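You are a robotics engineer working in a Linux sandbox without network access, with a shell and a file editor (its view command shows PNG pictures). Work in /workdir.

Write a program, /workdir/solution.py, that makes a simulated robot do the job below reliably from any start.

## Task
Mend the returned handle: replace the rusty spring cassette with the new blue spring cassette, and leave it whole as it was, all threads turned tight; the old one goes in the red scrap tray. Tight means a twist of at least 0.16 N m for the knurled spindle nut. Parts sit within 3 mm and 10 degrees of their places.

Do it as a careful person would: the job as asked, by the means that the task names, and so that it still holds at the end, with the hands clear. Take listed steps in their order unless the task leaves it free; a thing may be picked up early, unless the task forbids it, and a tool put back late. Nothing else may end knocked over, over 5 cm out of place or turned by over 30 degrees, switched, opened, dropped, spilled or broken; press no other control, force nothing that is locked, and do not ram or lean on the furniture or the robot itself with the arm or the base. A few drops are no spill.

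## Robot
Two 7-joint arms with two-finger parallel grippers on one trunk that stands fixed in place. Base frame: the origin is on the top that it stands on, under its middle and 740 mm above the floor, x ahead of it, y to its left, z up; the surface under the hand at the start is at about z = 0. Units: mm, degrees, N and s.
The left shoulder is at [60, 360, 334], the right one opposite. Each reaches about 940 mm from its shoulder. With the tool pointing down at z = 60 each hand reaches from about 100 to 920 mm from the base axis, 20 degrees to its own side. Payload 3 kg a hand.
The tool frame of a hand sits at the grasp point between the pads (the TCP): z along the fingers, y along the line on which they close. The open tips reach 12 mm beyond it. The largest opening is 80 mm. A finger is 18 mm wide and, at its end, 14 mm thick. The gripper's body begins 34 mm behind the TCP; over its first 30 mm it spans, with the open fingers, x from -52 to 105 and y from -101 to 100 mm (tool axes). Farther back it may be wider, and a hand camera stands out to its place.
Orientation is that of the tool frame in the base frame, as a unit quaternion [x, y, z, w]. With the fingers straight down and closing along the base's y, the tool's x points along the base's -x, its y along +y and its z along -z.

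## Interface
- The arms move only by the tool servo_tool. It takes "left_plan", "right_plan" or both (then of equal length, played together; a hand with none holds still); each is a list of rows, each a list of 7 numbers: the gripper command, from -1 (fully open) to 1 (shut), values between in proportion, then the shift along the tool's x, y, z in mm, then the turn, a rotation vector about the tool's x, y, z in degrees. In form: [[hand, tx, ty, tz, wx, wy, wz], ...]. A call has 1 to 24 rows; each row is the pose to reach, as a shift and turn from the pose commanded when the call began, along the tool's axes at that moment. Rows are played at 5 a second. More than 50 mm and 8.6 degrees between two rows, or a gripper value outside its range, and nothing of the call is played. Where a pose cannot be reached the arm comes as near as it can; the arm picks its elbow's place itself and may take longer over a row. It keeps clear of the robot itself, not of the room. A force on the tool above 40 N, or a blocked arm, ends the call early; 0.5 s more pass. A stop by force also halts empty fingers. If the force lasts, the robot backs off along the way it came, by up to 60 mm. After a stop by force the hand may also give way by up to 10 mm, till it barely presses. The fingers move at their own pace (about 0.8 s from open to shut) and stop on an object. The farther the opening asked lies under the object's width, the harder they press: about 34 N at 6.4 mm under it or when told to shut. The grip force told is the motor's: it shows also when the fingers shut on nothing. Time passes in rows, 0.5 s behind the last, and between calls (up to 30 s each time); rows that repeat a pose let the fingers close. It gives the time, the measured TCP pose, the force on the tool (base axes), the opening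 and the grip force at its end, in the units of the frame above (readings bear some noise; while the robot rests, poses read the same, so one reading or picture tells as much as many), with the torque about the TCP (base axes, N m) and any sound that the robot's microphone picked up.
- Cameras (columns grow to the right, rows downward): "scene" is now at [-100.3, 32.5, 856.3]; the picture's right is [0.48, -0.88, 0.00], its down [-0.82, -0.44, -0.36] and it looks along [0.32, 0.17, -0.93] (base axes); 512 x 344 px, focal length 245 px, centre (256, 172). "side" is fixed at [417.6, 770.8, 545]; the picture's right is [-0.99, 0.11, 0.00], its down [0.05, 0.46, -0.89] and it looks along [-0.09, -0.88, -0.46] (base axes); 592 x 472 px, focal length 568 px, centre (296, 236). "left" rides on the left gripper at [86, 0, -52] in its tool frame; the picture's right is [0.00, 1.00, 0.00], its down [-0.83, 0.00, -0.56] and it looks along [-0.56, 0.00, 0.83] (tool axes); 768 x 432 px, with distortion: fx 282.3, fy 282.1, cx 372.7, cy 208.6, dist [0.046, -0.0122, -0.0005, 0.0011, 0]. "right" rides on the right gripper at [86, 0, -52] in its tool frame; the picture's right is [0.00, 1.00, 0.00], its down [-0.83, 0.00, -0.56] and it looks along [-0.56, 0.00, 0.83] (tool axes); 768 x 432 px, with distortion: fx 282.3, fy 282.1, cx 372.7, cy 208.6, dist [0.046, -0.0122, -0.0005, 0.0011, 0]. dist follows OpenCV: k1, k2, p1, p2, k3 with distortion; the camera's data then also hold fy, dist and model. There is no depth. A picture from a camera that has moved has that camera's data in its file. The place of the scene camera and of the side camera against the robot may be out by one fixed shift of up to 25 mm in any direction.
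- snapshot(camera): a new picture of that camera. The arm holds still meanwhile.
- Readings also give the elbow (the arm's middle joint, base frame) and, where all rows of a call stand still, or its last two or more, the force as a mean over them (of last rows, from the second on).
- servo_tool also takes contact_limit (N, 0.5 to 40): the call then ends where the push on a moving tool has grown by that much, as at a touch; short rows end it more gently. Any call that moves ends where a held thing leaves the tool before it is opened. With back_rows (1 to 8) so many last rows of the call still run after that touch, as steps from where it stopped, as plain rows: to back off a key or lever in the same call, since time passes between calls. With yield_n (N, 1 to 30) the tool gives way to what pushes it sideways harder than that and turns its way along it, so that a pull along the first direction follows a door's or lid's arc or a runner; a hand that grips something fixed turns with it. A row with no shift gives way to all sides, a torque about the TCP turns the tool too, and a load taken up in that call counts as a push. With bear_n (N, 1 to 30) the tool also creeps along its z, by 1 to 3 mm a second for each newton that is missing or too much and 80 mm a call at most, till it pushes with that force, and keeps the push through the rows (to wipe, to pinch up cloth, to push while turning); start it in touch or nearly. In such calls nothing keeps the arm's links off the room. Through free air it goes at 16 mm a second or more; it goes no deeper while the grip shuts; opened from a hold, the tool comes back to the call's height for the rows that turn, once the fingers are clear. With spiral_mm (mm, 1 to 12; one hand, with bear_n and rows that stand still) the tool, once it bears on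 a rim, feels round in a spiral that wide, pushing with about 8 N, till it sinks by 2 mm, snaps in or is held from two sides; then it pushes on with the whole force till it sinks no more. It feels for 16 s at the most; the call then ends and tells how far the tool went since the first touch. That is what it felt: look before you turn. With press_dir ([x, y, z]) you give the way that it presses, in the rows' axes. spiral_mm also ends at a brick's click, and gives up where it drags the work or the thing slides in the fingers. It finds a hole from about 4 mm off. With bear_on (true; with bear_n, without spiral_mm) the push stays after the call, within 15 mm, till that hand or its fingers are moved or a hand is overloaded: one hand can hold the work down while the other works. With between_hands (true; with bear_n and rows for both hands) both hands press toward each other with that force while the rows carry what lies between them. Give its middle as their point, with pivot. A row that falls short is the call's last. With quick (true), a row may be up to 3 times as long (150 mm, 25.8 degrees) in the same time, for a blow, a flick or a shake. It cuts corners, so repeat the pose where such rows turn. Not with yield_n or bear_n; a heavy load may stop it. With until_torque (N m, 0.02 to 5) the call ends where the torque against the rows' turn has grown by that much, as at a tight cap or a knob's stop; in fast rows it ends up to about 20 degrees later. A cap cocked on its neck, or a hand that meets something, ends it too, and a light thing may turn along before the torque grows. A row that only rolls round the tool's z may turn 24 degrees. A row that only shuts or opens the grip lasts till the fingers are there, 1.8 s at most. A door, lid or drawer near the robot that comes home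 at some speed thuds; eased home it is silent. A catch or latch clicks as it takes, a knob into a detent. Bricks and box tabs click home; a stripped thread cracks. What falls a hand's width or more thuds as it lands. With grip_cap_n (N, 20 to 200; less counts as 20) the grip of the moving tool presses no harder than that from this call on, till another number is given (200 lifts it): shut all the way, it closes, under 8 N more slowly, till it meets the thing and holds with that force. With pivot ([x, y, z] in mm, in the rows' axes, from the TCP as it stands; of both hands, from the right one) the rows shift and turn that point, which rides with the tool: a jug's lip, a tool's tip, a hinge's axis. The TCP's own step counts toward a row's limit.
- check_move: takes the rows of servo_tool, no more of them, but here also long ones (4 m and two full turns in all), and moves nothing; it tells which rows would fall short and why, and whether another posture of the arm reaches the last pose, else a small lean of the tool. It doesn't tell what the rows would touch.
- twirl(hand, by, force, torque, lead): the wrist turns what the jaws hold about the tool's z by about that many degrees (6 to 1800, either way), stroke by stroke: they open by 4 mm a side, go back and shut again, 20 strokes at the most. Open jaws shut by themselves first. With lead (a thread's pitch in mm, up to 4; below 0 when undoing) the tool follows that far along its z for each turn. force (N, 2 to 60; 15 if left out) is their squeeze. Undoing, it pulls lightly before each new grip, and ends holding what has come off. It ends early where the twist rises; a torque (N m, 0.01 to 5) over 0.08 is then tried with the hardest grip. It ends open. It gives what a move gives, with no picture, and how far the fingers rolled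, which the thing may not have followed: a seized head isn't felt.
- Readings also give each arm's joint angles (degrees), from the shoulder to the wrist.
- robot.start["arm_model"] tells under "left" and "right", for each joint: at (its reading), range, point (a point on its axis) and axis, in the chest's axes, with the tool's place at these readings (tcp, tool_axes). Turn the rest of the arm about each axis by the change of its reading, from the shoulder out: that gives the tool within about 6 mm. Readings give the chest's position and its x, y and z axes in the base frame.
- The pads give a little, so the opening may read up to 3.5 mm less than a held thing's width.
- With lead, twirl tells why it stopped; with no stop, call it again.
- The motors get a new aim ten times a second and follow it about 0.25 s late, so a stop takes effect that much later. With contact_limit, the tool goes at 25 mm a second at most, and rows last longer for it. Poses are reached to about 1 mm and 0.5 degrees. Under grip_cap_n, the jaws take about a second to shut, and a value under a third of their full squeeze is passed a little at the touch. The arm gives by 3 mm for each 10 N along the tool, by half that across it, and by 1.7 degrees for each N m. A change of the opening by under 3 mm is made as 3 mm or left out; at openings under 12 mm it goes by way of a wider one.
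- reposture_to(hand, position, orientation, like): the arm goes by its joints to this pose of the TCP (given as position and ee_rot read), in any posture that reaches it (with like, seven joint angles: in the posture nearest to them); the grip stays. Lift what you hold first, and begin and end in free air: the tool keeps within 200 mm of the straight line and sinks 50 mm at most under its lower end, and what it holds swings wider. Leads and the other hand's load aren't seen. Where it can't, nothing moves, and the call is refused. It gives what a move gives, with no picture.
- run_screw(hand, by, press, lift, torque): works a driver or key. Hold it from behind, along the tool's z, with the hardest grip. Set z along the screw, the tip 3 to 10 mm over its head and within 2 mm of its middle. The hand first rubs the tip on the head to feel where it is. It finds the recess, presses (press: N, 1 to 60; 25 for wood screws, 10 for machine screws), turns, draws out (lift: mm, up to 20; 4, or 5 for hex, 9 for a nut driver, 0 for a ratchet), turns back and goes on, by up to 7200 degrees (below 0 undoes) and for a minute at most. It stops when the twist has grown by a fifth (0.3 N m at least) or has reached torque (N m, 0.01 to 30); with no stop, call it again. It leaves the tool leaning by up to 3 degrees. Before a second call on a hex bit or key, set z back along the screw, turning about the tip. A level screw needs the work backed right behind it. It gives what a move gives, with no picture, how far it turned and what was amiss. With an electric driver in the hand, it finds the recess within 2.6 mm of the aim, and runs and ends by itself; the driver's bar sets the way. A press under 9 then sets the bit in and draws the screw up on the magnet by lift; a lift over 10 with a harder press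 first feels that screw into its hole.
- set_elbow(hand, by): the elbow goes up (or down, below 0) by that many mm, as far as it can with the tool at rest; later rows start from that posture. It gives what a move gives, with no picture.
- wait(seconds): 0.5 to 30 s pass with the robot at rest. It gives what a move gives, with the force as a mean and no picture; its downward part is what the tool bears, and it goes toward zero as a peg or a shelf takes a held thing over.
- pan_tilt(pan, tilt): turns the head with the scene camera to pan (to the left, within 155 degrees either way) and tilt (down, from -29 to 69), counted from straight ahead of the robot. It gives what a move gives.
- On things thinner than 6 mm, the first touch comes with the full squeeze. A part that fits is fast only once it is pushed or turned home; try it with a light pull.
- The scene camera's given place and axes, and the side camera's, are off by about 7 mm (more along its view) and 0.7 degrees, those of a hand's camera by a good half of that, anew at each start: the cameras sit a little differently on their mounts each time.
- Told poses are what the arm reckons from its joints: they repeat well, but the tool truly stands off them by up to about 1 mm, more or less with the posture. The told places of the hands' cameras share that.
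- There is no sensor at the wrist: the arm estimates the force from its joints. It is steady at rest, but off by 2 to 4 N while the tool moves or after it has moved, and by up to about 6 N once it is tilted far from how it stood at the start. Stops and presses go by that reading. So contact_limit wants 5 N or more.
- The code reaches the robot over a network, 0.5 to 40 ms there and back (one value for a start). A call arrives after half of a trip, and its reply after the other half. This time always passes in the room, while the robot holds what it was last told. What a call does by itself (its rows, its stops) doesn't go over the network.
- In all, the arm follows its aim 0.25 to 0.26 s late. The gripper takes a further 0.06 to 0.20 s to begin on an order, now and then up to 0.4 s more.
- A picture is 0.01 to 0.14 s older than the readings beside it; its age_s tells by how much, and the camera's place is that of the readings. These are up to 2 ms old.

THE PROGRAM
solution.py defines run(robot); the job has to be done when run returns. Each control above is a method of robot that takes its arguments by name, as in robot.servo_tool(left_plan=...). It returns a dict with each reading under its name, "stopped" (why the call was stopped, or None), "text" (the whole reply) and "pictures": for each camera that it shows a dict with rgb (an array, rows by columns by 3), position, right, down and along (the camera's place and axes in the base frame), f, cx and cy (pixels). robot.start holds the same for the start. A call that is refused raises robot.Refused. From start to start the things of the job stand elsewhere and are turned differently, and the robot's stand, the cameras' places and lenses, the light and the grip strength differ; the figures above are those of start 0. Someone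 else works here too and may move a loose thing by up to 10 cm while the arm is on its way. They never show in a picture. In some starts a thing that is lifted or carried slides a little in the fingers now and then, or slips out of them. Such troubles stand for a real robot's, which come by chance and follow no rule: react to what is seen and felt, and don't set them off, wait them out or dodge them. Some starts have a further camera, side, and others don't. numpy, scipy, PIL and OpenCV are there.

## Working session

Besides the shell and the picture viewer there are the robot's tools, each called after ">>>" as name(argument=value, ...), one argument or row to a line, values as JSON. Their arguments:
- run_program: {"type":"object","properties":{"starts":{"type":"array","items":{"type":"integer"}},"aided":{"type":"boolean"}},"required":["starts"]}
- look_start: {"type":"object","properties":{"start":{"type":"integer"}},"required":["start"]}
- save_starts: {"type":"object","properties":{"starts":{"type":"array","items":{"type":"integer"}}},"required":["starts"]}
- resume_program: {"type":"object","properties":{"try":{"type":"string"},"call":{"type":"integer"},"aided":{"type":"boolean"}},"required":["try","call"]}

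Start 0 reads:
time_s: 0.0
left_position: [619.2, 167.6, 331.4]
left_ee_rot: [0.0, 1.0, 0.0, 0.0]
left_wrist_force: [0.2, -0.1, -0.1]
left_torque: [0.0, 0.03, 0.0]
left_opening: 80.0
left_finger_force: 0.1
left_joint angles: [14.5, 7.5, 4.7, 109.1, -0.7, 63.4, 19.4]
left_elbow: [177.1, 323.2, 637.1]
right_position: [464.5, -358.3, 343.4]
right_ee_rot: [0.0, 1.0, -0.001, -0.001]
right_wrist_force: [0.1, -0.1, -0.1]
right_torque: [-0.02, 0.01, 0.02]
right_opening: 80.0
right_finger_force: 0.1
right_joint angles: [-0.3, -25.5, 0.5, 143.0, 0.1, 62.6, 0.2]
right_elbow: [-2.0, -358.9, 655.2]
chest position: [-0.1, -0.0, 334.1]
chest axes: [[1.0, 0.0, 0.0], [0.0, 1.0, 0.0], [0.0, 0.0, 1.0]]
head pan, tilt: [28.5, 68.8]
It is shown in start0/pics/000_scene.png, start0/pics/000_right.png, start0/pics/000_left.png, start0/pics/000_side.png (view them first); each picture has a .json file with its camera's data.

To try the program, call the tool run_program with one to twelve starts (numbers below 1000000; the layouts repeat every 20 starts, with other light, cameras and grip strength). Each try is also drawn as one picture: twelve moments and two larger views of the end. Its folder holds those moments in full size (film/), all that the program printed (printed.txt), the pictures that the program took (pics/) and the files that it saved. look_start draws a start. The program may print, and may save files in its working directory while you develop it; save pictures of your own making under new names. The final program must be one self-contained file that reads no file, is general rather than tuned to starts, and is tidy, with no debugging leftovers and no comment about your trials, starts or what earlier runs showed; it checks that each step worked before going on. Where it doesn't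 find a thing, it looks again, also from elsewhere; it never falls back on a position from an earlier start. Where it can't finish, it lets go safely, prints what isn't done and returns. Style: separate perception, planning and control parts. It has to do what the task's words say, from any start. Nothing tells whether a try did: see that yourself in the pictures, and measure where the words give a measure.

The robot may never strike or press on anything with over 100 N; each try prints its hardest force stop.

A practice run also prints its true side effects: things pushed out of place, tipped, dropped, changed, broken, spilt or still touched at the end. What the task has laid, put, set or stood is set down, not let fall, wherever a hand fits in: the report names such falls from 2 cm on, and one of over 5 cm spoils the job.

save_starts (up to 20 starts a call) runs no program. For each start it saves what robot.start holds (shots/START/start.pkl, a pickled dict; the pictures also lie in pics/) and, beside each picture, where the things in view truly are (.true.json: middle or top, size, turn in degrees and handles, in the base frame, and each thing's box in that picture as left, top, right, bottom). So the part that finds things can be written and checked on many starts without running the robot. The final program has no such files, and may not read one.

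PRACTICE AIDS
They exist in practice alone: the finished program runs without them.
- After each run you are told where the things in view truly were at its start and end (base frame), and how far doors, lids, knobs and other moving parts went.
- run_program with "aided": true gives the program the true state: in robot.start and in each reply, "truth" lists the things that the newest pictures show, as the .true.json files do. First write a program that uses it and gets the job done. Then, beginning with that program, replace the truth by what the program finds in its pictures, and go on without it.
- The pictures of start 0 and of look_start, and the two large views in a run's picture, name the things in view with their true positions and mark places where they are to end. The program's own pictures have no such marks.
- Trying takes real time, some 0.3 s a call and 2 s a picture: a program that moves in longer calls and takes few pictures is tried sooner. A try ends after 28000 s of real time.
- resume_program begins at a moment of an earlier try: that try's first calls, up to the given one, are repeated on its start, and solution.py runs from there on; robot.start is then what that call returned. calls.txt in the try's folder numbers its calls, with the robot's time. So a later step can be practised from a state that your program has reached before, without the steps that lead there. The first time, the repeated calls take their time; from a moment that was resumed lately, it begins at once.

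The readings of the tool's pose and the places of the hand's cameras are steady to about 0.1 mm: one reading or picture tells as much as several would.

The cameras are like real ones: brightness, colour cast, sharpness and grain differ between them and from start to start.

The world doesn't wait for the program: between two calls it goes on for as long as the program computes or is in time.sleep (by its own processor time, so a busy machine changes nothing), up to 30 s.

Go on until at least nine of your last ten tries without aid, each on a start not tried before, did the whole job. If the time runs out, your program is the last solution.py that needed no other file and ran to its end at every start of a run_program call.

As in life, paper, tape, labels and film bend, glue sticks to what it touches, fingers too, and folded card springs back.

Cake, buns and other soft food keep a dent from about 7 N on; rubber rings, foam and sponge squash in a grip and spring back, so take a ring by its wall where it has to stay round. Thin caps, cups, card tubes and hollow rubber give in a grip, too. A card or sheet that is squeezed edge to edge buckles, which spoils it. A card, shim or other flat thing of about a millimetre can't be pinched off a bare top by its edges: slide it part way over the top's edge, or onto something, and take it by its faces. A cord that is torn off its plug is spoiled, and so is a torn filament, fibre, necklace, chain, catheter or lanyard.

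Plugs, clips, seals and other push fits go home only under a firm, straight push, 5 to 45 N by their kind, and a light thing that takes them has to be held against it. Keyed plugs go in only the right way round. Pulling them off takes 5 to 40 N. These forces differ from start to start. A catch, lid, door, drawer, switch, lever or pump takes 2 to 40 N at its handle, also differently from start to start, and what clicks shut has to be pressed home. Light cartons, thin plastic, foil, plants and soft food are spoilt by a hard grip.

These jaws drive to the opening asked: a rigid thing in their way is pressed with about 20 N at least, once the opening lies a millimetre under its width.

```bash
cd /workdir; ls -laR . | head -60; nproc; free -g; python3 -c "import numpy, scipy, cv2, PIL; print(numpy.__version__, scipy.__version__, cv2.__version__, PIL.__version__)"; python3 --version
```

```text
.:
total 16
drwxr-xr-x  4 agent agent 4096 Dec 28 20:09 .
drwxr-xr-x 22 root  root  4096 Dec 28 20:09 ..
drwxr-xr-x  2 agent agent 4096 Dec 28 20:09 pics
drwxr-xr-x  3 agent agent 4096 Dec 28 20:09 start0

./pics:
total 8
drwxr-xr-x 2 agent agent 4096 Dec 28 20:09 .
drwxr-xr-x 4 agent agent 4096 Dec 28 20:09 ..

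./start0:
total 12
drwxr-xr-x 3 agent agent 4096 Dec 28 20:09 .
drwxr-xr-x 4 agent agent 4096 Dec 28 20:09 ..
drwxr-xr-x 2 agent agent 4096 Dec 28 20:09 pics

./start0/pics:
total 1636
drwxr-xr-x 2 agent agent   4096 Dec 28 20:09 .
drwxr-xr-x 3 agent agent   4096 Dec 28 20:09 ..
-rw-r--r-- 1 agent agent    271 Jan  1  1970 000_left.json
-rw-r--r-- 1 agent agent 491337 Jan  1  1970 000_left.png
-rw-r--r-- 1 agent agent    267 Jan  1  1970 000_right.json
-rw-r--r-- 1 agent agent 407489 Jan  1  1970 000_right.png
-rw-r--r-- 1 agent agent    192 Jan  1  1970 000_scene.json
-rw-r--r-- 1 agent agent 293696 Jan  1  1970 000_scene.png
-rw-r--r-- 1 agent agent    194 Jan  1  1970 000_side.json
-rw-r--r-- 1 agent agent 451073 Jan  1  1970 000_side.png
2
               total        used        free      shared  buff/cache   available
Mem:               3           0           3           0           0           3
Swap:              0           0           0
2.3.5 1.16.1 4.12.0 12.3.0
Python 3.13.15
```

View /workdir/start0/pics/000_scene.png

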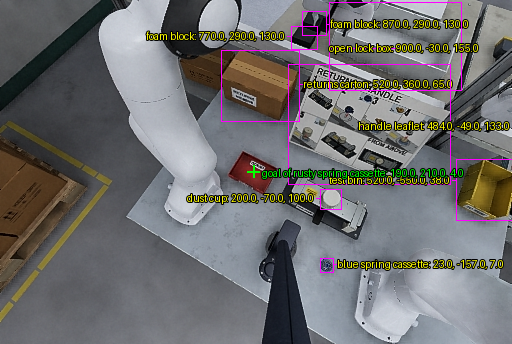

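View /workdir/start0/pics/000_right.png

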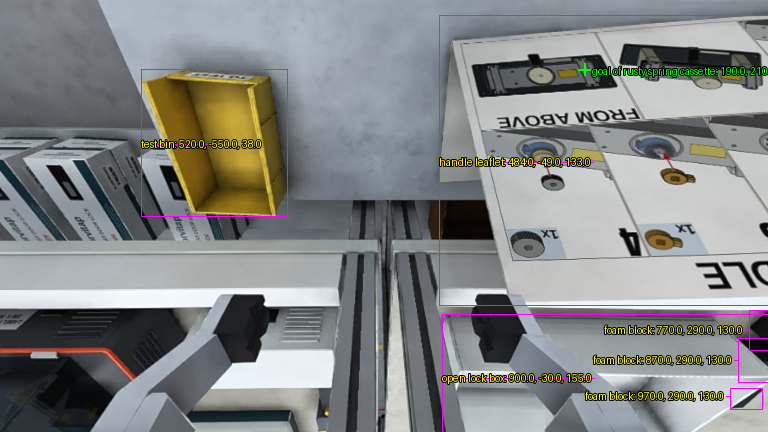

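View /workdir/start0/pics/000_left.png

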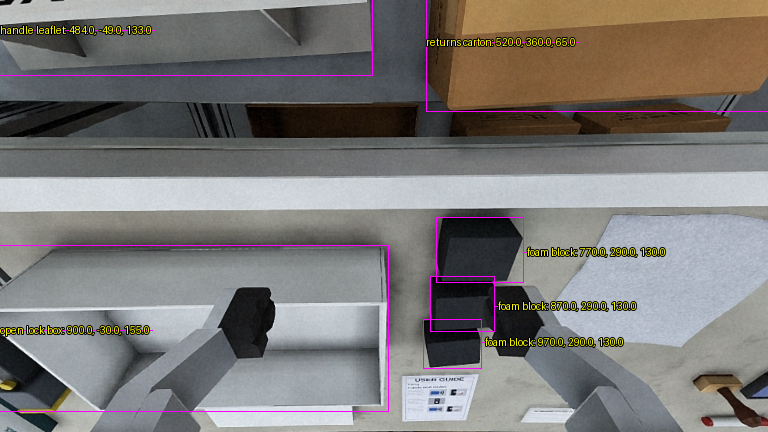

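View /workdir/start0/pics/000_side.png

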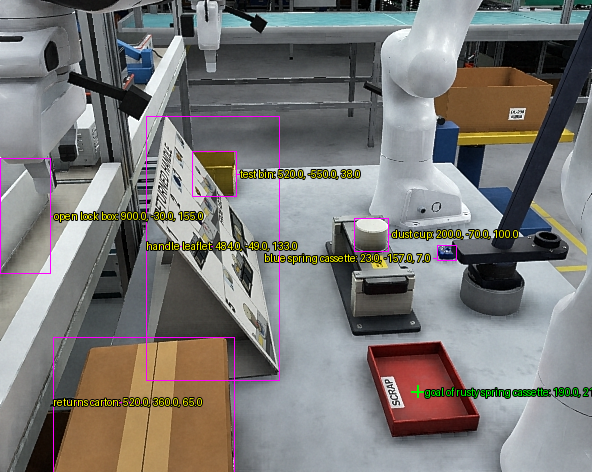

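>>> save_starts(
  starts=[0,1,2,3,4,5,6,7,8,9,10,11,12,13,14,15,16,17,18,19],
)

```text
shots/0: start.pkl, pics/000_scene.true.json, pics/000_right.true.json, pics/000_left.true.json, pics/000_side.true.json
shots/1: start.pkl, pics/000_scene.true.json, pics/000_right.true.json, pics/000_left.true.json, pics/000_side.true.json
shots/2: start.pkl, pics/000_scene.true.json, pics/000_right.true.json, pics/000_left.true.json, pics/000_side.true.json
shots/3: start.pkl, pics/000_scene.true.json, pics/000_right.true.json, pics/000_left.true.json, pics/000_side.true.json
shots/4: start.pkl, pics/000_scene.true.json, pics/000_right.true.json, pics/000_left.true.json, pics/000_side.true.json
shots/5: start.pkl, pics/000_scene.true.json, pics/000_right.true.json, pics/000_left.true.json, pics/000_side.true.json
shots/6: start.pkl, pics/000_scene.true.json, pics/000_right.true.json, pics/000_left.true.json, pics/000_side.true.json
shots/7: start.pkl, pics/000_scene.true.json, pics/000_right.true.json, pics/000_left.true.json, pics/000_side.true.json
shots/8: start.pkl, pics/000_scene.true.json, pics/000_right.true.json, pics/000_left.true.json, pics/000_side.true.json
shots/9: start.pkl, pics/000_scene.true.json, pics/000_right.true.json, pics/000_left.true.json, pics/000_side.true.json
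shots/10: start.pkl, pics/000_scene.true.json, pics/000_right.true.json, pics/000_left.true.json, pics/000_side.true.json
shots/11: start.pkl, pics/000_scene.true.json, pics/000_right.true.json, pics/000_left.true.json, pics/000_side.true.json
shots/12: start.pkl, pics/000_scene.true.json, pics/000_right.true.json, pics/000_left.true.json, pics/000_side.true.json
shots/13: start.pkl, pics/000_scene.true.json, pics/000_right.true.json, pics/000_left.true.json, pics/000_side.true.json
shots/14: start.pkl, pics/000_scene.true.json, pics/000_right.true.json, pics/000_left.true.json, pics/000_side.true.json
shots/15: start.pkl, pics/000_scene.true.json, pics/000_right.true.json, pics/000_left.true.json, pics/000_side.true.json
shots/16: start.pkl, pics/000_scene.true.json, pics/000_right.true.json, pics/000_left.true.json, pics/000_side.true.json
shots/17: start.pkl, pics/000_scene.true.json, pics/000_right.true.json, pics/000_left.true.json, pics/000_side.true.json
shots/18: start.pkl, pics/000_scene.true.json, pics/000_right.true.json, pics/000_left.true.json, pics/000_side.true.json
shots/19: start.pkl, pics/000_scene.true.json, pics/000_right.true.json, pics/000_left.true.json, pics/000_side.true.json
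```

```bash
cd /workdir; cat start0/pics/*.json; ls -R shots | head -40
```

```text
{"position": [532.9, 168.0, 383.4], "right": [0.0007, 1.0, -0.001], "down": [0.8274, -0.0001, 0.5616], "along": [0.5616, -0.0012, -0.8274], "f": 282.3, "cx": 372.7, "cy": 208.6, "fy": 282.1, "dist": [0.046, -0.0122, -0.0005, 0.0011, 0], "model": "radial", "age_s": 0.045}{"position": [378.2, -358.0, 395.0], "right": [0.0012, 1.0, -0.0029], "down": [0.8284, 0.0007, 0.56], "along": [0.56, -0.003, -0.8284], "f": 282.3, "cx": 372.7, "cy": 208.6, "fy": 282.1, "dist": [0.046, -0.0122, -0.0005, 0.0011, 0], "model": "radial", "age_s": 0.029}{"position": [-100.3, 32.5, 856.3], "right": [0.4773, -0.8787, 0.0], "down": [-0.819, -0.4449, -0.3624], "along": [0.3184, 0.173, -0.932], "f": 244.8, "cx": 256.0, "cy": 172.0, "age_s": 0.042}{"position": [417.6, 770.8, 545.0], "right": [-0.9943, 0.1069, 0.0], "down": [0.0492, 0.458, -0.8876], "along": [-0.0948, -0.8825, -0.4607], "f": 567.7, "cx": 296.0, "cy": 236.0, "age_s": 0.046}shots:
0
1
10
11
12
13
14
15
16
17
18
19
2
3
4
5
6
7
8
9

shots/0:
pics
start.pkl

shots/0/pics:
000_left.json
000_left.png
000_left.true.json
000_right.json
000_right.png
000_right.true.json
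000_scene.json
000_scene.png
000_scene.true.json
000_side.json
000_side.png
000_side.true.json
```

```bash
cd /workdir; cat shots/0/pics/000_scene.true.json; echo; cat shots/0/pics/000_side.true.json; echo; python3 -c "
import pickle, pprint
s=pickle.load(open('shots/0/start.pkl','rb'))
for k,v in s.items():
    if k=='pictures':
        for c,p in v.items(): print(c,{a:(b if a!='rgb' else b.shape) for a,b in p.items()})
    else: print(k, repr(v))
"
```

```text
{"time_s": 0.0, "things": [{"name": "blue spring cassette", "centre": [23.0, -157.0, 7.0], "size": [43.0, 38.0, 13.0], "yaw": 40.0, "tilt": 0, "foot_top_z": [0.0, 13.0], "box": [320, 258, 333, 272]}, {"name": "dust cup", "centre": [200.0, -70.0, 100.0], "size": [56.0, 56.0, 40.0], "yaw": -90.0, "tilt": 0, "foot_top_z": [80.0, 120.0], "box": [320, 189, 341, 209]}, {"name": "red scrap tray", "top": [190.0, 210.0, 4.0], "size": [142.0, 102.0], "yaw": -90.0}, {"name": "foam block", "centre": [770.0, 290.0, 130.0], "corners": [[736.0, 329.0, 131.0], [736.0, 251.0, 130.0], [804.0, 251.0, 131.0], [804.0, 329.0, 131.0]], "top_z": 150.0, "box": [291, 26, 317, 49]}, {"name": "returns carton", "centre": [520.0, 360.0, 65.0], "size": [260.0, 160.0, 130.0], "yaw": -88.0, "tilt": 0, "foot_top_z": [0.0, 130.0], "box": [221, 50, 299, 121]}, {"name": "foam block", "centre": [870.0, 290.0, 130.0], "corners": [[833.0, 326.0, 131.0], [839.0, 248.0, 130.0], [907.0, 254.0, 131.0], [901.0, 332.0, 131.0]], "top_z": 150.0, "box": [302, 11, 326, 35]}, {"name": "handle leaflet", "centre": [484.0, -49.0, 133.0], "size": [420.0, 193.0, 265.0], "yaw": -87.0, "tilt": 0, "foot_top_z": [0.0, 265.0], "box": [288, 64, 450, 184]}, {"name": "test bin", "centre": [520.0, -550.0, 38.0], "size": [110.0, 170.0, 75.0], "yaw": -93.0, "tilt": 0, "foot_top_z":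 [0.0, 75.0], "box": [456, 159, 512, 220]}, {"name": "open lock box", "centre": [900.0, -30.0, 155.0], "size": [420.0, 240.0, 90.0], "yaw": 90.0, "tilt": 0, "foot_top_z": [110.0, 200.0], "box": [329, 2, 461, 90]}, {"name": "foam block", "centre": [970.0, 290.0, 130.0], "corners": [[930.0, 323.0, 131.0], [943.0, 246.0, 130.0], [1010.0, 257.0, 131.0], [997.0, 334.0, 131.0]], "top_z": 150.0}]}
{"time_s": 0.0, "things": [{"name": "blue spring cassette", "centre": [23.0, -157.0, 7.0], "size": [43.0, 38.0, 13.0], "yaw": 40.0, "tilt": 0, "foot_top_z": [0.0, 13.0], "box": [437, 245, 456, 260]}, {"name": "dust cup", "centre": [200.0, -70.0, 100.0], "size": [56.0, 56.0, 40.0], "yaw": -90.0, "tilt": 0, "foot_top_z": [80.0, 120.0], "box": [354, 218, 388, 251]}, {"name": "red scrap tray", "top": [190.0, 210.0, 4.0], "size": [142.0, 102.0], "yaw": -90.0}, {"name": "foam block", "centre": [770.0, 290.0, 130.0], "corners": [[736.0, 329.0, 131.0], [736.0, 251.0, 130.0], [804.0, 251.0, 131.0], [804.0, 329.0, 131.0]], "top_z": 150.0}, {"name": "returns carton", "centre": [520.0, 360.0, 65.0], "size": [260.0, 160.0, 130.0], "yaw": -88.0, "tilt": 0, "foot_top_z": [0.0, 130.0], "box": [53, 337, 234, 472]}, {"name": "foam block", "centre": [870.0, 290.0, 130.0], "corners": [[833.0, 326.0, 131.0], [839.0, 248.0, 130.0], [907.0, 254.0, 131.0], [901.0, 332.0, 131.0]], "top_z": 150.0}, {"name": "handle leaflet", "centre": [484.0, -49.0, 133.0], "size": [420.0, 193.0, 265.0], "yaw": -87.0, "tilt": 0, "foot_top_z": [0.0, 265.0], "box": [146, 116, 279, 380]}, {"name": "test bin", "centre": [520.0, -550.0, 38.0], "size": [110.0, 170.0, 75.0], "yaw": -93.0, "tilt": 0, "foot_top_z": [0.0, 75.0], "box": [192, 151, 236, 196]}, {"name": "open lock box", "centre": [900.0, -30.0, 155.0], "size": [420.0, 240.0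, 90.0], "yaw": 90.0, "tilt": 0, "foot_top_z": [110.0, 200.0], "box": [0, 158, 50, 273]}, {"name": "foam block", "centre": [970.0, 290.0, 130.0], "corners": [[930.0, 323.0, 131.0], [943.0, 246.0, 130.0], [1010.0, 257.0, 131.0], [997.0, 334.0, 131.0]], "top_z": 150.0}]}
stopped None
text 'time_s: 0.0\nleft_position: [619.2, 167.6, 331.4]\nleft_ee_rot: [0.0, 1.0, 0.0, 0.0]\nleft_wrist_force: [0.2, -0.1, -0.1]\nleft_torque: [0.0, 0.03, 0.0]\nleft_opening: 80.0\nleft_finger_force: 0.1\nleft_joint angles: [14.5, 7.5, 4.7, 109.1, -0.7, 63.4, 19.4]\nleft_elbow: [177.1, 323.2, 637.1]\nright_position: [464.5, -358.3, 343.4]\nright_ee_rot: [0.0, 1.0, -0.001, -0.001]\nright_wrist_force: [0.1, -0.1, -0.1]\nright_torque: [-0.02, 0.01, 0.02]\nright_opening: 80.0\nright_finger_force: 0.1\nright_joint angles: [-0.3, -25.5, 0.5, 143.0, 0.1, 62.6, 0.2]\nright_elbow: [-2.0, -358.9, 655.2]\nchest position: [-0.1, -0.0, 334.1]\nchest axes: [[1.0, 0.0, 0.0], [0.0, 1.0, 0.0], [0.0, 0.0, 1.0]]\nhead pan, tilt: [28.5, 68.8]'
time_s 0.0
left_position [619.2, 167.6, 331.4]
left_ee_rot [0.0, 1.0, 0.0, 0.0]
left_wrist_force [0.2, -0.1, -0.1]
left_torque [0.0, 0.03, 0.0]
left_opening 80.0
left_finger_force 0.1
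left_joint angles [14.5, 7.5, 4.7, 109.1, -0.7, 63.4, 19.4]
left_elbow [177.1, 323.2, 637.1]
right_position [464.5, -358.3, 343.4]
right_ee_rot [0.0, 1.0, -0.001, -0.001]
right_wrist_force [0.1, -0.1, -0.1]
right_torque [-0.02, 0.01, 0.02]
right_opening 80.0
right_finger_force 0.1
right_joint angles [-0.3, -25.5, 0.5, 143.0, 0.1, 62.6, 0.2]
right_elbow [-2.0, -358.9, 655.2]
chest position [-0.1, -0.0, 334.1]
chest axes [[1.0, 0.0, 0.0], [0.0, 1.0, 0.0], [0.0, 0.0, 1.0]]
head pan, tilt [28.5, 68.8]
scene {'position': array([-100.3,   32.5,  856.3]), 'right': array([ 0.4773, -0.8787,  0.    ]), 'down': array([-0.819 , -0.4449, -0.3624]), 'along': array([ 0.3184,  0.173 , -0.932 ]), 'f': 244.8, 'cx': 256.0, 'cy': 172.0, 'age_s': 0.042, 'rgb': (344, 512, 3)}
right {'position': array([ 378.2, -358. ,  395. ]), 'right': array([ 0.0012,  1.    , -0.0029]), 'down': array([8.284e-01, 7.000e-04, 5.600e-01]), 'along': array([ 0.56  , -0.003 , -0.8284]), 'f': 282.3, 'cx': 372.7, 'cy': 208.6, 'fy': 282.1, 'dist': array([ 0.046 , -0.0122, -0.0005,  0.0011,  0.    ]), 'model': 'radial', 'age_s': 0.029, 'rgb': (432, 768, 3)}
left {'position': array([532.9, 168. , 383.4]), 'right': array([ 7.e-04,  1.e+00, -1.e-03]), 'down': array([ 8.274e-01, -1.000e-04,  5.616e-01]), 'along': array([ 0.5616, -0.0012, -0.8274]), 'f': 282.3, 'cx': 372.7, 'cy': 208.6, 'fy': 282.1, 'dist': array([ 0.046 , -0.0122, -0.0005,  0.0011,  0.    ]), 'model': 'radial', 'age_s': 0.045, 'rgb': (432, 768, 3)}
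side {'position': array([417.6, 770.8, 545. ]), 'right': array([-0.9943,  0.1069,  0.    ]), 'down': array([ 0.0492,  0.458 , -0.8876]), 'along': array([-0.0948, -0.8825, -0.4607]), 'f': 567.7, 'cx': 296.0, 'cy': 236.0, 'age_s': 0.046, 'rgb': (472, 592, 3)}
arm_model {'left': {'at': [14.51, 7.54, 4.69, 109.07, -0.67, 63.41, 19.44], 'range': [[-164.0, 164.0], [-99.0, 99.0], [-164.0, 164.0], [6.0, 174.0], [-164.0, 164.0], [-33.0, 179.0], [-209.0, 119.0]], 'point': [[60.0, 360.0, 0.0], [60.0, 360.0, 0.0], [100.1, 349.6, 313.3], [177.4, 322.7, 302.5], [536.3, 196.8, 204.4], [536.3, 196.8, 204.4], [619.2, 167.5, 97.4]], 'axis': [[0.0, 0.0, -1.0], [0.2505, 0.9681, 0.0], [-0.127, 0.0329, -0.9914], [0.3282, 0.9446, -0.0107], [-0.8431, 0.298, 0.4475], [0.3332, 0.9429, -0.0002], [-0.0001, 0.0003, 1.0]], 'slides': [False, False, False, False, False, False, False], 'tcp': [619.2, 167.5, -2.6], 'tool_axes': [[-1.0, 0.0004, -0.0001], [0.0004, 1.0, -0.0003], [0.0001, -0.0003, -1.0]]}, 'right': {'at': [-0.28, -25.51, 0.5, 143.04, 0.13, 62.58, 0.15], 'range': [[-164.0, 164.0], [-99.0, 99.0], [-164.0, 164.0], [6.0, 174.0], [-164.0, 164.0], [-33.0, 179.0], [-209.0, 119.0]], 'point': [[60.0, -360.0, 0.0], [60.0, -360.0, 0.0], [-76.1, -359.3, 285.2], [-1.7, -359.0, 320.8], [377.0, -358.2, 216.5], [377.0, -358.2, 216.5], [464.8, -358.2, 109.3]], 'axis': [[0.0, 0.0, 1.0], [0.0049, 1.0, 0.0], [-0.4307, 0.0021, 0.9025], [-0.003, 1.0, -0.0038], [0.8868, 0.0009, -0.4621], [-0.0019, 1.0, -0.0017], [-0.0018, -0.0017, -1.0]], 'slides': [False, False, False, False, False, False, False], 'tcp': [464.6, -358.4, 9.3], 'tool_axes': [[-1.0, 0.0007, 0.0018], [0.0007, 1.0, -0.0017], [-0.0018, -0.0017, -1.0]]}}
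```

```bash
cd /workdir; python3 -c "
import pickle, json,glob
for i in range(20):
    s=pickle.load(open(f'shots/{i}/start.pkl','rb'))
    print(i, list(s['pictures']), s['left_position'], s['right_position'], s.get('head pan, tilt'), s['chest position'], s['pictures']['scene']['position'])
    seen={}
    for f in glob.glob(f'shots/{i}/pics/*.true.json'):
        d=json.load(open(f))
        for t in (d if isinstance(d,list) else d.get('things',d)):
            seen[t['name']]=t
    for n,t in seen.items():
        if n in ('foam block','open lock box'): continue
        print('    ',{k:v for k,v in t.items() if k!='box'})
" 2>&1 | head -200
```

```text
0 ['scene', 'right', 'left', 'side'] [619.2, 167.6, 331.4] [464.5, -358.3, 343.4] [28.5, 68.8] [-0.1, -0.0, 334.1] [-100.3   32.5  856.3]
     {'name': 'blue spring cassette', 'centre': [23.0, -157.0, 7.0], 'size': [43.0, 38.0, 13.0], 'yaw': 40.0, 'tilt': 0, 'foot_top_z': [0.0, 13.0]}
     {'name': 'dust cup', 'centre': [200.0, -70.0, 100.0], 'size': [56.0, 56.0, 40.0], 'yaw': -90.0, 'tilt': 0, 'foot_top_z': [80.0, 120.0]}
     {'name': 'red scrap tray', 'top': [190.0, 210.0, 4.0], 'size': [142.0, 102.0], 'yaw': -90.0}
     {'name': 'returns carton', 'centre': [520.0, 360.0, 65.0], 'size': [260.0, 160.0, 130.0], 'yaw': -88.0, 'tilt': 0, 'foot_top_z': [0.0, 130.0]}
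     {'name': 'handle leaflet', 'centre': [484.0, -49.0, 133.0], 'size': [420.0, 193.0, 265.0], 'yaw': -87.0, 'tilt': 0, 'foot_top_z': [0.0, 265.0]}
     {'name': 'test bin', 'centre': [520.0, -550.0, 38.0], 'size': [110.0, 170.0, 75.0], 'yaw': -93.0, 'tilt': 0, 'foot_top_z': [0.0, 75.0]}
1 ['scene', 'right', 'left', 'side'] [566.4, 241.4, 339.1] [475.5, -271.8, 342.1] [0.0, 64.6] [0.0, 0.2, 334.0] [-84.5  -0.  861.5]
     {'name': 'blue spring cassette', 'centre': [358.0, -275.0, 7.0], 'size': [43.0, 38.0, 13.0], 'yaw': -49.0, 'tilt': 0, 'foot_top_z': [0.0, 13.0]}
     {'name': 'dust cup', 'centre': [300.0, -20.0, 100.0], 'size': [56.0, 56.0, 40.0], 'yaw': -90.0, 'tilt': 0, 'foot_top_z': [80.0, 120.0]}
     {'name': 'red scrap tray', 'centre': [290.0, 260.0, 13.0], 'size': [150.0, 110.0, 26.0], 'yaw': -90.0, 'tilt': 0, 'foot_top_z': [0.0, 26.0]}
     {'name': 'returns carton', 'centre': [620.0, 410.0, 65.0], 'size': [260.0, 160.0, 130.0], 'yaw': -88.0, 'tilt': 0, 'foot_top_z': [0.0, 130.0]}
     {'name': 'handle leaflet', 'centre': [539.0, 37.0, 133.0], 'size': [420.0, 193.0, 265.0], 'yaw': -80.0, 'tilt': 0, 'foot_top_z': [0.0, 265.0]}
     {'name': 'test bin', 'centre': [620.0, -500.0, 38.0], 'size': [110.0, 170.0, 75.0], 'yaw': -93.0, 'tilt': 0, 'foot_top_z': [0.0, 75.0]}
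2 ['scene', 'right', 'left', 'side'] [521.1, 223.0, 336.9] [567.0, -302.0, 395.7] [8.8, 58.5] [-0.1, -0.0, 334.0] [-75.3  13.  870. ]
     {'name': 'blue spring cassette', 'centre': [184.0, -262.0, 7.0], 'size': [43.0, 38.0, 13.0], 'yaw': -34.0, 'tilt': 0, 'foot_top_z': [0.0, 13.0]}
     {'name': 'dust cup', 'centre': [250.0, -20.0, 100.0], 'size': [56.0, 56.0, 40.0], 'yaw': -90.0, 'tilt': 0, 'foot_top_z': [80.0, 120.0]}
     {'name': 'red scrap tray', 'centre': [240.0, 260.0, 13.0], 'size': [150.0, 110.0, 26.0], 'yaw': -90.0, 'tilt': 0, 'foot_top_z': [0.0, 26.0]}
     {'name': 'returns carton', 'centre': [570.0, 410.0, 65.0], 'size': [260.0, 160.0, 130.0], 'yaw': -88.0, 'tilt': 0, 'foot_top_z': [0.0, 130.0]}
     {'name': 'handle leaflet', 'centre': [440.0, -103.0, 133.0], 'size': [420.0, 193.0, 265.0], 'yaw': -100.0, 'tilt': 0, 'foot_top_z': [0.0, 265.0]}
     {'name': 'test bin', 'centre': [570.0, -500.0, 38.0], 'size': [110.0, 170.0, 75.0], 'yaw': -93.0, 'tilt': 0, 'foot_top_z': [0.0, 75.0]}
3 ['scene', 'right', 'left', 'side'] [542.9, 210.8, 364.2] [544.8, -236.1, 313.7] [10.0, 68.2] [-0.1, 0.1, 334.1] [-92.1  12.  857. ]
     {'name': 'blue spring cassette', 'centre': [182.0, -86.0, 7.0], 'size': [43.0, 38.0, 13.0], 'yaw': -166.0, 'tilt': 0, 'foot_top_z': [0.0, 13.0]}
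     {'name': 'dust cup', 'centre': [300.0, -70.0, 100.0], 'size': [56.0, 56.0, 40.0], 'yaw': -90.0, 'tilt': 0, 'foot_top_z': [80.0, 120.0]}
     {'name': 'red scrap tray', 'centre': [290.0, 210.0, 13.0], 'size': [150.0, 110.0, 26.0], 'yaw': -90.0, 'tilt': 0, 'foot_top_z': [0.0, 26.0]}
     {'name': 'handle leaflet', 'centre': [487.0, -124.0, 133.0], 'size': [420.0, 193.0, 265.0], 'yaw': -93.0, 'tilt': 0, 'foot_top_z': [0.0, 265.0]}
     {'name': 'returns carton', 'centre': [620.0, 360.0, 65.0], 'size': [260.0, 160.0, 130.0], 'yaw': -88.0, 'tilt': 0, 'foot_top_z': [0.0, 130.0]}
     {'name': 'test bin', 'centre': [620.0, -550.0, 38.0], 'size': [110.0, 170.0, 75.0], 'yaw': -93.0, 'tilt': 0, 'foot_top_z': [0.0, 75.0]}
4 ['scene', 'right', 'left', 'side'] [642.1, 189.2, 378.0] [599.4, -320.1, 369.7] [7.0, 56.5] [0.1, 0.1, 334.1] [-71.9  10.8 873.1]
     {'name': 'blue spring cassette', 'centre': [351.0, -225.0, 7.0], 'size': [43.0, 38.0, 13.0], 'yaw': 161.0, 'tilt': 0, 'foot_top_z': [0.0, 13.0]}
     {'name': 'dust cup', 'centre': [300.0, -20.0, 100.0], 'size': [56.0, 56.0, 40.0], 'yaw': -90.0, 'tilt': 0, 'foot_top_z': [80.0, 120.0]}
     {'name': 'red scrap tray', 'top': [290.0, 260.0, 4.0], 'size': [142.0, 102.0], 'yaw': -90.0}
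     {'name': 'returns carton', 'centre': [620.0, 410.0, 65.0], 'size': [260.0, 160.0, 130.0], 'yaw': -88.0, 'tilt': 0, 'foot_top_z': [0.0, 130.0]}
     {'name': 'test bin', 'centre': [620.0, -500.0, 38.0], 'size': [110.0, 170.0, 75.0], 'yaw': -93.0, 'tilt': 0, 'foot_top_z': [0.0, 75.0]}
     {'name': 'handle leaflet', 'centre': [537.0, -37.0, 133.0], 'size': [420.0, 193.0, 265.0], 'yaw': -91.0, 'tilt': 0, 'foot_top_z': [0.0, 265.0]}
5 ['scene', 'right', 'left', 'side'] [498.9, 450.7, 342.6] [557.5, -24.5, 369.9] [18.0, 66.9] [0.0, -0.1, 333.9] [-92.2  22.1 858.5]
     {'name': 'blue spring cassette', 'centre': [192.0, -250.0, 7.0], 'size': [43.0, 38.0, 13.0], 'yaw': -164.0, 'tilt': 0, 'foot_top_z': [0.0, 13.0]}
     {'name': 'dust cup', 'centre': [250.0, 80.0, 100.0], 'size': [56.0, 56.0, 40.0], 'yaw': -90.0, 'tilt': 0, 'foot_top_z': [80.0, 120.0]}
     {'name': 'red scrap tray', 'centre': [240.0, 360.0, 13.0], 'size': [150.0, 110.0, 26.0], 'yaw': -90.0, 'tilt': 0, 'foot_top_z': [0.0, 26.0]}
     {'name': 'returns carton', 'centre': [570.0, 510.0, 65.0], 'size': [260.0, 160.0, 130.0], 'yaw': -88.0, 'tilt': 0, 'foot_top_z': [0.0, 130.0]}
     {'name': 'handle leaflet', 'centre': [460.0, 124.0, 133.0], 'size': [420.0, 193.0, 265.0], 'yaw': -90.0, 'tilt': 0, 'foot_top_z': [0.0, 265.0]}
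6 ['scene', 'right', 'left', 'side'] [457.3, 293.5, 350.6] [638.2, -119.9, 332.4] [23.7, 66.6] [-0.1, -0.1, 333.8] [-94.2  28.9 858.9]
     {'name': 'blue spring cassette', 'centre': [212.0, 18.0, 7.0], 'size': [43.0, 38.0, 13.0], 'yaw': -126.0, 'tilt': 0, 'foot_top_z': [0.0, 13.0]}
     {'name': 'dust cup', 'centre': [300.0, -20.0, 100.0], 'size': [56.0, 56.0, 40.0], 'yaw': -90.0, 'tilt': 0, 'foot_top_z': [80.0, 120.0]}
     {'name': 'red scrap tray', 'centre': [290.0, 260.0, 13.0], 'size': [150.0, 110.0, 26.0], 'yaw': -90.0, 'tilt': 0, 'foot_top_z': [0.0, 26.0]}
     {'name': 'handle leaflet', 'centre': [503.0, 8.0, 133.0], 'size': [420.0, 193.0, 265.0], 'yaw': -81.0, 'tilt': 0, 'foot_top_z': [0.0, 265.0]}
     {'name': 'returns carton', 'centre': [620.0, 410.0, 65.0], 'size': [260.0, 160.0, 130.0], 'yaw': -88.0, 'tilt': 0, 'foot_top_z': [0.0, 130.0]}
7 ['scene', 'right', 'left', 'side'] [574.6, 184.4, 315.1] [457.1, -280.4, 383.5] [-2.3, 65.1] [-0.1, 0.1, 334.0] [-85.5  -2.9 860.8]
     {'name': 'blue spring cassette', 'centre': [293.0, -276.0, 7.0], 'size': [43.0, 38.0, 13.0], 'yaw': -120.0, 'tilt': 0, 'foot_top_z': [0.0, 13.0]}
     {'name': 'dust cup', 'centre': [300.0, -20.0, 100.0], 'size': [56.0, 56.0, 40.0], 'yaw': -90.0, 'tilt': 0, 'foot_top_z': [80.0, 120.0]}
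     {'name': 'red scrap tray', 'centre': [290.0, 260.0, 13.0], 'size': [150.0, 110.0, 26.0], 'yaw': -90.0, 'tilt': 0, 'foot_top_z': [0.0, 26.0]}
     {'name': 'handle leaflet', 'centre': [520.0, 1.0, 133.0], 'size': [420.0, 193.0, 265.0], 'yaw': -94.0, 'tilt': 0, 'foot_top_z': [0.0, 265.0]}
     {'name': 'returns carton', 'centre': [620.0, 410.0, 65.0], 'size': [260.0, 160.0, 130.0], 'yaw': -88.0, 'tilt': 0, 'foot_top_z': [0.0, 130.0]}
8 ['scene', 'right', 'left', 'side'] [630.4, 125.5, 350.8] [566.3, -404.2, 358.5] [-1.5, 66.1] [-0.0, -0.1, 334.1] [-87.4  -1.8 859.5]
     {'name': 'blue spring cassette', 'centre': [362.0, -179.0, 7.0], 'size': [43.0, 38.0, 13.0], 'yaw': 12.0, 'tilt': 0, 'foot_top_z': [0.0, 13.0]}
     {'name': 'dust cup', 'centre': [250.0, -70.0, 100.0], 'size': [56.0, 56.0, 40.0], 'yaw': -90.0, 'tilt': 0, 'foot_top_z': [80.0, 120.0]}
     {'name': 'red scrap tray', 'top': [240.0, 210.0, 4.0], 'size': [142.0, 102.0], 'yaw': -90.0}
     {'name': 'test bin', 'centre': [570.0, -550.0, 38.0], 'size': [110.0, 170.0, 75.0], 'yaw': -93.0, 'tilt': 0, 'foot_top_z': [0.0, 75.0]}
     {'name': 'handle leaflet', 'centre': [561.0, -152.0, 133.0], 'size': [420.0, 193.0, 265.0], 'yaw': -89.0, 'tilt': 0, 'foot_top_z': [0.0, 265.0]}
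     {'name': 'returns carton', 'centre': [570.0, 360.0, 65.0], 'size': [260.0, 160.0, 130.0], 'yaw': -88.0, 'tilt': 0, 'foot_top_z': [0.0, 130.0]}
9 ['scene', 'right', 'left', 'side'] [484.9, 173.1, 404.7] [591.1, -233.8, 309.2] [-0.7, 66.8] [0.1, -0.0, 334.1] [-88.4  -0.9 858.7]
     {'name': 'blue spring cassette', 'centre': [162.0, -210.0, 7.0], 'size': [43.0, 38.0, 13.0], 'yaw': 79.0, 'tilt': 0, 'foot_top_z': [0.0, 13.0]}
     {'name': 'dust cup', 'centre': [300.0, -20.0, 100.0], 'size': [56.0, 56.0, 40.0], 'yaw': -90.0, 'tilt': 0, 'foot_top_z': [80.0, 120.0]}
     {'name': 'red scrap tray', 'top': [290.0, 260.0, 4.0], 'size': [142.0, 102.0], 'yaw': -90.0}
     {'name': 'handle leaflet', 'centre': [568.0, -97.0, 133.0], 'size': [420.0, 193.0, 265.0], 'yaw': -101.0, 'tilt': 0, 'foot_top_z': [0.0, 265.0]}
     {'name': 'test bin', 'centre': [620.0, -500.0, 38.0], 'size': [110.0, 170.0, 75.0], 'yaw': -93.0, 'tilt': 0, 'foot_top_z': [0.0, 75.0]}
     {'name': 'returns carton', 'centre': [620.0, 410.0, 65.0], 'size': [260.0, 160.0, 130.0], 'yaw': -88.0, 'tilt': 0, 'foot_top_z': [0.0, 130.0]}
10 ['scene', 'right', 'left', 'side'] [558.1, 238.2, 327.9] [462.3, -227.3, 365.7] [-6.2, 68.9] [-0.1, -0.1, 334.0] [-92.7  -7.4 856.1]
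     {'name': 'blue spring cassette', 'centre': [334.0, -247.0, 7.0], 'size': [43.0, 38.0, 13.0], 'yaw': 85.0, 'tilt': 0, 'foot_top_z': [0.0, 13.0]}
     {'name': 'dust cup', 'centre': [200.0, -20.0, 100.0], 'size': [56.0, 56.0, 40.0], 'yaw': -90.0, 'tilt': 0, 'foot_top_z': [80.0, 120.0]}
     {'name': 'red scrap tray', 'top': [190.0, 260.0, 4.0], 'size': [142.0, 102.0], 'yaw': -90.0}
     {'name': 'returns carton', 'centre': [520.0, 410.0, 65.0], 'size': [260.0, 160.0, 130.0], 'yaw': -88.0, 'tilt': 0, 'foot_top_z': [0.0, 130.0]}
     {'name': 'handle leaflet', 'centre': [511.0, -78.0, 133.0], 'size': [420.0, 193.0, 265.0], 'yaw': -90.0, 'tilt': 0, 'foot_top_z': [0.0, 265.0]}
     {'name': 'test bin', 'centre': [520.0, -500.0, 38.0], 'size': [110.0, 170.0, 75.0], 'yaw': -93.0, 'tilt': 0, 'foot_top_z': [0.0, 75.0]}
11 ['scene', 'right', 'left', 'side'] [599.1, 204.3, 376.5] [559.8, -237.9, 399.5] [-5.8, 65.9] [0.1, 0.3, 334.1] [-87.3  -7.4 859.8]
     {'name': 'blue spring cassette', 'centre': [364.0, -225.0, 7.0], 'size': [43.0, 38.0, 13.0], 'yaw': 66.0, 'tilt': 0, 'foot_top_z': [0.0, 13.0]}
     {'name': 'dust cup', 'centre': [300.0, -20.0, 100.0], 'size': [56.0, 56.0, 40.0], 'yaw': -90.0, 'tilt': 0, 'foot_top_z': [80.0, 120.0]}
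     {'name': 'red scrap tray', 'top': [290.0, 260.0, 4.0], 'size': [142.0, 102.0], 'yaw': -90.0}
     {'name': 'handle leaflet', 'centre': [554.0, 25.0, 133.0], 'size': [420.0, 193.0, 265.0], 'yaw': -101.0, 'tilt': 0, 'foot_top_z': [0.0, 265.0]}
     {'name': 'returns carton', 'centre': [620.0, 410.0, 65.0], 'size': [260.0, 160.0, 130.0], 'yaw': -88.0, 'tilt': 0, 'foot_top_z': [0.0, 130.0]}
12 ['scene', 'right', 'left', 'side'] [537.6, 261.7, 390.3] [602.0, -210.2, 355.7] [2.9, 65.0] [0.0, -0.2, 334.1] [-85.4   3.8 860.9]
     {'name': 'blue spring cassette', 'centre': [396.0, 30.0, 7.0], 'size': [43.0, 38.0, 13.0], 'yaw': 148.0, 'tilt': 0, 'foot_top_z': [0.0, 13.0]}
     {'name': 'dust cup', 'centre': [300.0, -20.0, 100.0], 'size': [56.0, 56.0, 40.0], 'yaw': -90.0, 'tilt': 0, 'foot_top_z': [80.0, 120.0]}
     {'name': 'red scrap tray', 'top': [290.0, 260.0, 4.0], 'size': [142.0, 102.0], 'yaw': -90.0}
     {'name': 'handle leaflet', 'centre': [576.0, -1.0, 133.0], 'size': [420.0, 193.0, 265.0], 'yaw': -80.0, 'tilt': 0, 'foot_top_z': [0.0, 265.0]}
     {'name': 'returns carton', 'centre': [620.0, 410.0, 65.0], 'size': [260.0, 160.0, 130.0], 'yaw': -88.0, 'tilt': 0, 'foot_top_z': [0.0, 130.0]}
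     {'name': 'test bin', 'centre': [620.0, -500.0, 38.0], 'size': [110.0, 170.0, 75.0], 'yaw': -93.0, 'tilt': 0, 'foot_top_z': [0.0, 75.0]}
13 ['scene', 'right', 'left', 'side'] [629.2, 24.6, 402.6] [422.2, -392.6, 391.0] [26.6, 60.5] [-0.2, 0.0, 334.1] [-86.3  36.9 867.1]
     {'name': 'blue spring cassette', 'centre': [133.0, -135.0, 7.0], 'size': [43.0, 38.0, 13.0], 'yaw': -4.0, 'tilt': 0, 'foot_top_z': [0.0, 13.0]}
     {'name': 'dust cup', 'centre': [300.0, -120.0, 100.0], 'size': [56.0, 56.0, 40.0], 'yaw': -90.0, 'tilt': 0, 'foot_top_z': [80.0, 120.0]}
     {'name': 'red scrap tray', 'top': [290.0, 160.0, 4.0], 'size': [142.0, 102.0], 'yaw': -90.0}
     {'name': 'handle leaflet', 'centre': [582.0, -152.0, 133.0], 'size': [420.0, 193.0, 265.0], 'yaw': -96.0, 'tilt': 0, 'foot_top_z': [0.0, 265.0]}
     {'name': 'returns carton', 'centre': [620.0, 310.0, 65.0], 'size': [260.0, 160.0, 130.0], 'yaw': -88.0, 'tilt': 0, 'foot_top_z': [0.0, 130.0]}
14 ['scene', 'right', 'left', 'side'] [531.5, 302.7, 319.7] [473.1, -108.6, 395.6] [17.7, 65.7] [0.0, -0.1, 334.1] [-90.   22.4 860.1]
     {'name': 'blue spring cassette', 'centre': [250.0, -181.0, 7.0], 'size': [43.0, 38.0, 13.0], 'yaw': -146.0, 'tilt': 0, 'foot_top_z': [0.0, 13.0]}
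     {'name': 'dust cup', 'centre': [250.0, 30.0, 100.0], 'size': [56.0, 56.0, 40.0], 'yaw': -90.0, 'tilt': 0, 'foot_top_z': [80.0, 120.0]}
     {'name': 'red scrap tray', 'centre': [240.0, 310.0, 13.0], 'size': [150.0, 110.0, 26.0], 'yaw': -90.0, 'tilt': 0, 'foot_top_z': [0.0, 26.0]}
     {'name': 'returns carton', 'centre': [570.0, 460.0, 65.0], 'size': [260.0, 160.0, 130.0], 'yaw': -88.0, 'tilt': 0, 'foot_top_z': [0.0, 130.0]}
     {'name': 'handle leaflet', 'centre': [553.0, -47.0, 133.0], 'size': [420.0, 193.0, 265.0], 'yaw': -93.0, 'tilt': 0, 'foot_top_z': [0.0, 265.0]}
15 ['scene', 'right', 'left', 'side'] [449.6, 333.4, 330.4] [591.2, -111.8, 389.7] [6.8, 64.0] [-0.1, -0.1, 334.1] [-84.1   9.  862.2]
     {'name': 'blue spring cassette', 'centre': [37.0, -111.0, 7.0], 'size': [43.0, 38.0, 13.0], 'yaw': -15.0, 'tilt': 0, 'foot_top_z': [0.0, 13.0]}
     {'name': 'dust cup', 'centre': [250.0, 30.0, 100.0], 'size': [56.0, 56.0, 40.0], 'yaw': -90.0, 'tilt': 0, 'foot_top_z': [80.0, 120.0]}
     {'name': 'red scrap tray', 'centre': [240.0, 310.0, 13.0], 'size': [150.0, 110.0, 26.0], 'yaw': -90.0, 'tilt': 0, 'foot_top_z': [0.0, 26.0]}
     {'name': 'returns carton', 'centre': [570.0, 460.0, 65.0], 'size': [260.0, 160.0, 130.0], 'yaw': -88.0, 'tilt': 0, 'foot_top_z': [0.0, 130.0]}
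     {'name': 'handle leaflet', 'centre': [457.0, -33.0, 133.0], 'size': [420.0, 193.0, 265.0], 'yaw': -101.0, 'tilt': 0, 'foot_top_z': [0.0, 265.0]}
16 ['scene', 'right', 'left', 'side'] [474.0, 320.1, 350.3] [572.7, -79.5, 334.0] [20.1, 58.5] [-0.1, 0.0, 333.9] [-79.5  29.5 870.1]
     {'name': 'blue spring cassette', 'centre': [348.0, -197.0, 7.0], 'size': [43.0, 38.0, 13.0], 'yaw': 110.0, 'tilt': 0, 'foot_top_z': [0.0, 13.0]}
     {'name': 'dust cup', 'centre': [300.0, 80.0, 100.0], 'size': [56.0, 56.0, 40.0], 'yaw': -90.0, 'tilt': 0, 'foot_top_z': [80.0, 120.0]}
     {'name': 'red scrap tray', 'centre': [290.0, 360.0, 13.0], 'size': [150.0, 110.0, 26.0], 'yaw': -90.0, 'tilt': 0, 'foot_top_z': [0.0, 26.0]}
     {'name': 'handle leaflet', 'centre': [494.0, 98.0, 133.0], 'size': [420.0, 193.0, 265.0], 'yaw': -82.0, 'tilt': 0, 'foot_top_z': [0.0, 265.0]}
     {'name': 'returns carton', 'centre': [620.0, 510.0, 65.0], 'size': [260.0, 160.0, 130.0], 'yaw': -88.0, 'tilt': 0, 'foot_top_z': [0.0, 130.0]}
     {'name': 'test bin', 'centre': [620.0, -400.0, 38.0], 'size': [110.0, 170.0, 75.0], 'yaw': -93.0, 'tilt': 0, 'foot_top_z': [0.0, 75.0]}
17 ['scene', 'right', 'left', 'side'] [482.8, 358.8, 402.5] [536.8, -87.2, 352.9] [14.0, 62.5] [-0.1, 0.1, 333.9] [-83.3  19.1 864.2]
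     {'name': 'blue spring cassette', 'centre': [115.0, 28.0, 7.0], 'size': [43.0, 38.0, 13.0], 'yaw': 88.0, 'tilt': 0, 'foot_top_z': [0.0, 13.0]}
     {'name': 'dust cup', 'centre': [250.0, -20.0, 100.0], 'size': [56.0, 56.0, 40.0], 'yaw': -90.0, 'tilt': 0, 'foot_top_z': [80.0, 120.0]}
     {'name': 'red scrap tray', 'top': [240.0, 260.0, 4.0], 'size': [142.0, 102.0], 'yaw': -90.0}
     {'name': 'handle leaflet', 'centre': [499.0, -11.0, 133.0], 'size': [420.0, 193.0, 265.0], 'yaw': -90.0, 'tilt': 0, 'foot_top_z': [0.0, 265.0]}
     {'name': 'returns carton', 'centre': [570.0, 410.0, 65.0], 'size': [260.0, 160.0, 130.0], 'yaw': -88.0, 'tilt': 0, 'foot_top_z': [0.0, 130.0]}
18 ['scene', 'right', 'left', 'side'] [597.7, 54.2, 328.1] [468.3, -430.6, 381.5] [20.4, 68.8] [0.1, 0.2, 334.1] [-96.3  23.6 856.3]
     {'name': 'blue spring cassette', 'centre': [359.0, -122.0, 7.0], 'size': [43.0, 38.0, 13.0], 'yaw': -111.0, 'tilt': 0, 'foot_top_z': [0.0, 13.0]}
     {'name': 'dust cup', 'centre': [250.0, -170.0, 100.0], 'size': [56.0, 56.0, 40.0], 'yaw': -90.0, 'tilt': 0, 'foot_top_z': [80.0, 120.0]}
     {'name': 'red scrap tray', 'top': [240.0, 110.0, 4.0], 'size': [142.0, 102.0], 'yaw': -90.0}
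     {'name': 'returns carton', 'centre': [570.0, 260.0, 65.0], 'size': [260.0, 160.0, 130.0], 'yaw': -88.0, 'tilt': 0, 'foot_top_z': [0.0, 130.0]}
     {'name': 'handle leaflet', 'centre': [531.0, -184.0, 133.0], 'size': [420.0, 193.0, 265.0], 'yaw': -96.0, 'tilt': 0, 'foot_top_z': [0.0, 265.0]}
     {'name': 'test bin', 'centre': [570.0, -650.0, 38.0], 'size': [110.0, 170.0, 75.0], 'yaw': -93.0, 'tilt': 0, 'foot_top_z': [0.0, 75.0]}
19 ['scene', 'right', 'left', 'side'] [454.8, 306.7, 377.3] [622.5, -113.7, 316.8] [12.4, 63.8] [-0.1, -0.1, 334.0] [-85.   16.4 862.5]
     {'name': 'blue spring cassette', 'centre': [182.0, -147.0, 7.0], 'size': [43.0, 38.0, 13.0], 'yaw': 120.0, 'tilt': 0, 'foot_top_z': [0.0, 13.0]}
     {'name': 'dust cup', 'centre': [300.0, 30.0, 100.0], 'size': [56.0, 56.0, 40.0], 'yaw': -90.0, 'tilt': 0, 'foot_top_z': [80.0, 120.0]}
     {'name': 'red scrap tray', 'centre': [290.0, 310.0, 13.0], 'size': [150.0, 110.0, 26.0], 'yaw': -90.0, 'tilt': 0, 'foot_top_z': [0.0, 26.0]}
     {'name': 'handle leaflet', 'centre': [501.0, -48.0, 133.0], 'size': [420.0, 193.0, 265.0], 'yaw': -103.0, 'tilt': 0, 'foot_top_z': [0.0, 265.0]}
     {'name': 'returns carton', 'centre': [620.0, 460.0, 65.0], 'size': [260.0, 160.0, 130.0], 'yaw': -88.0, 'tilt': 0, 'foot_top_z': [0.0, 130.0]}
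     {'name': 'test bin', 'centre': [620.0, -450.0, 38.0], 'size': [110.0, 170.0, 75.0], 'yaw': -93.0, 'tilt': 0, 'foot_top_z': [0.0, 75.0]}
```

```bash
cd /workdir; mkdir -p v; python3 -c "
from PIL import Image
ims=[Image.open(f'shots/{i}/pics/000_scene.png') for i in (0,1,2,3,5,12)]
W=Image.new('RGB',(512*3,344*2))
for k,im in enumerate(ims): W.paste(im,((k%3)*512,(k//3)*344))
W.save('v/scenes.png')
im=Image.open('shots/0/pics/000_scene.png').crop((220,50,470,290)).resize((1250,1200),Image.LANCZOS); im.save('v/a.png')
im=Image.open('shots/0/pics/000_side.png').crop((300,180,520,360)).resize((1320,1080),Image.LANCZOS); im.save('v/b.png')
"
```

```text
(no output)
```

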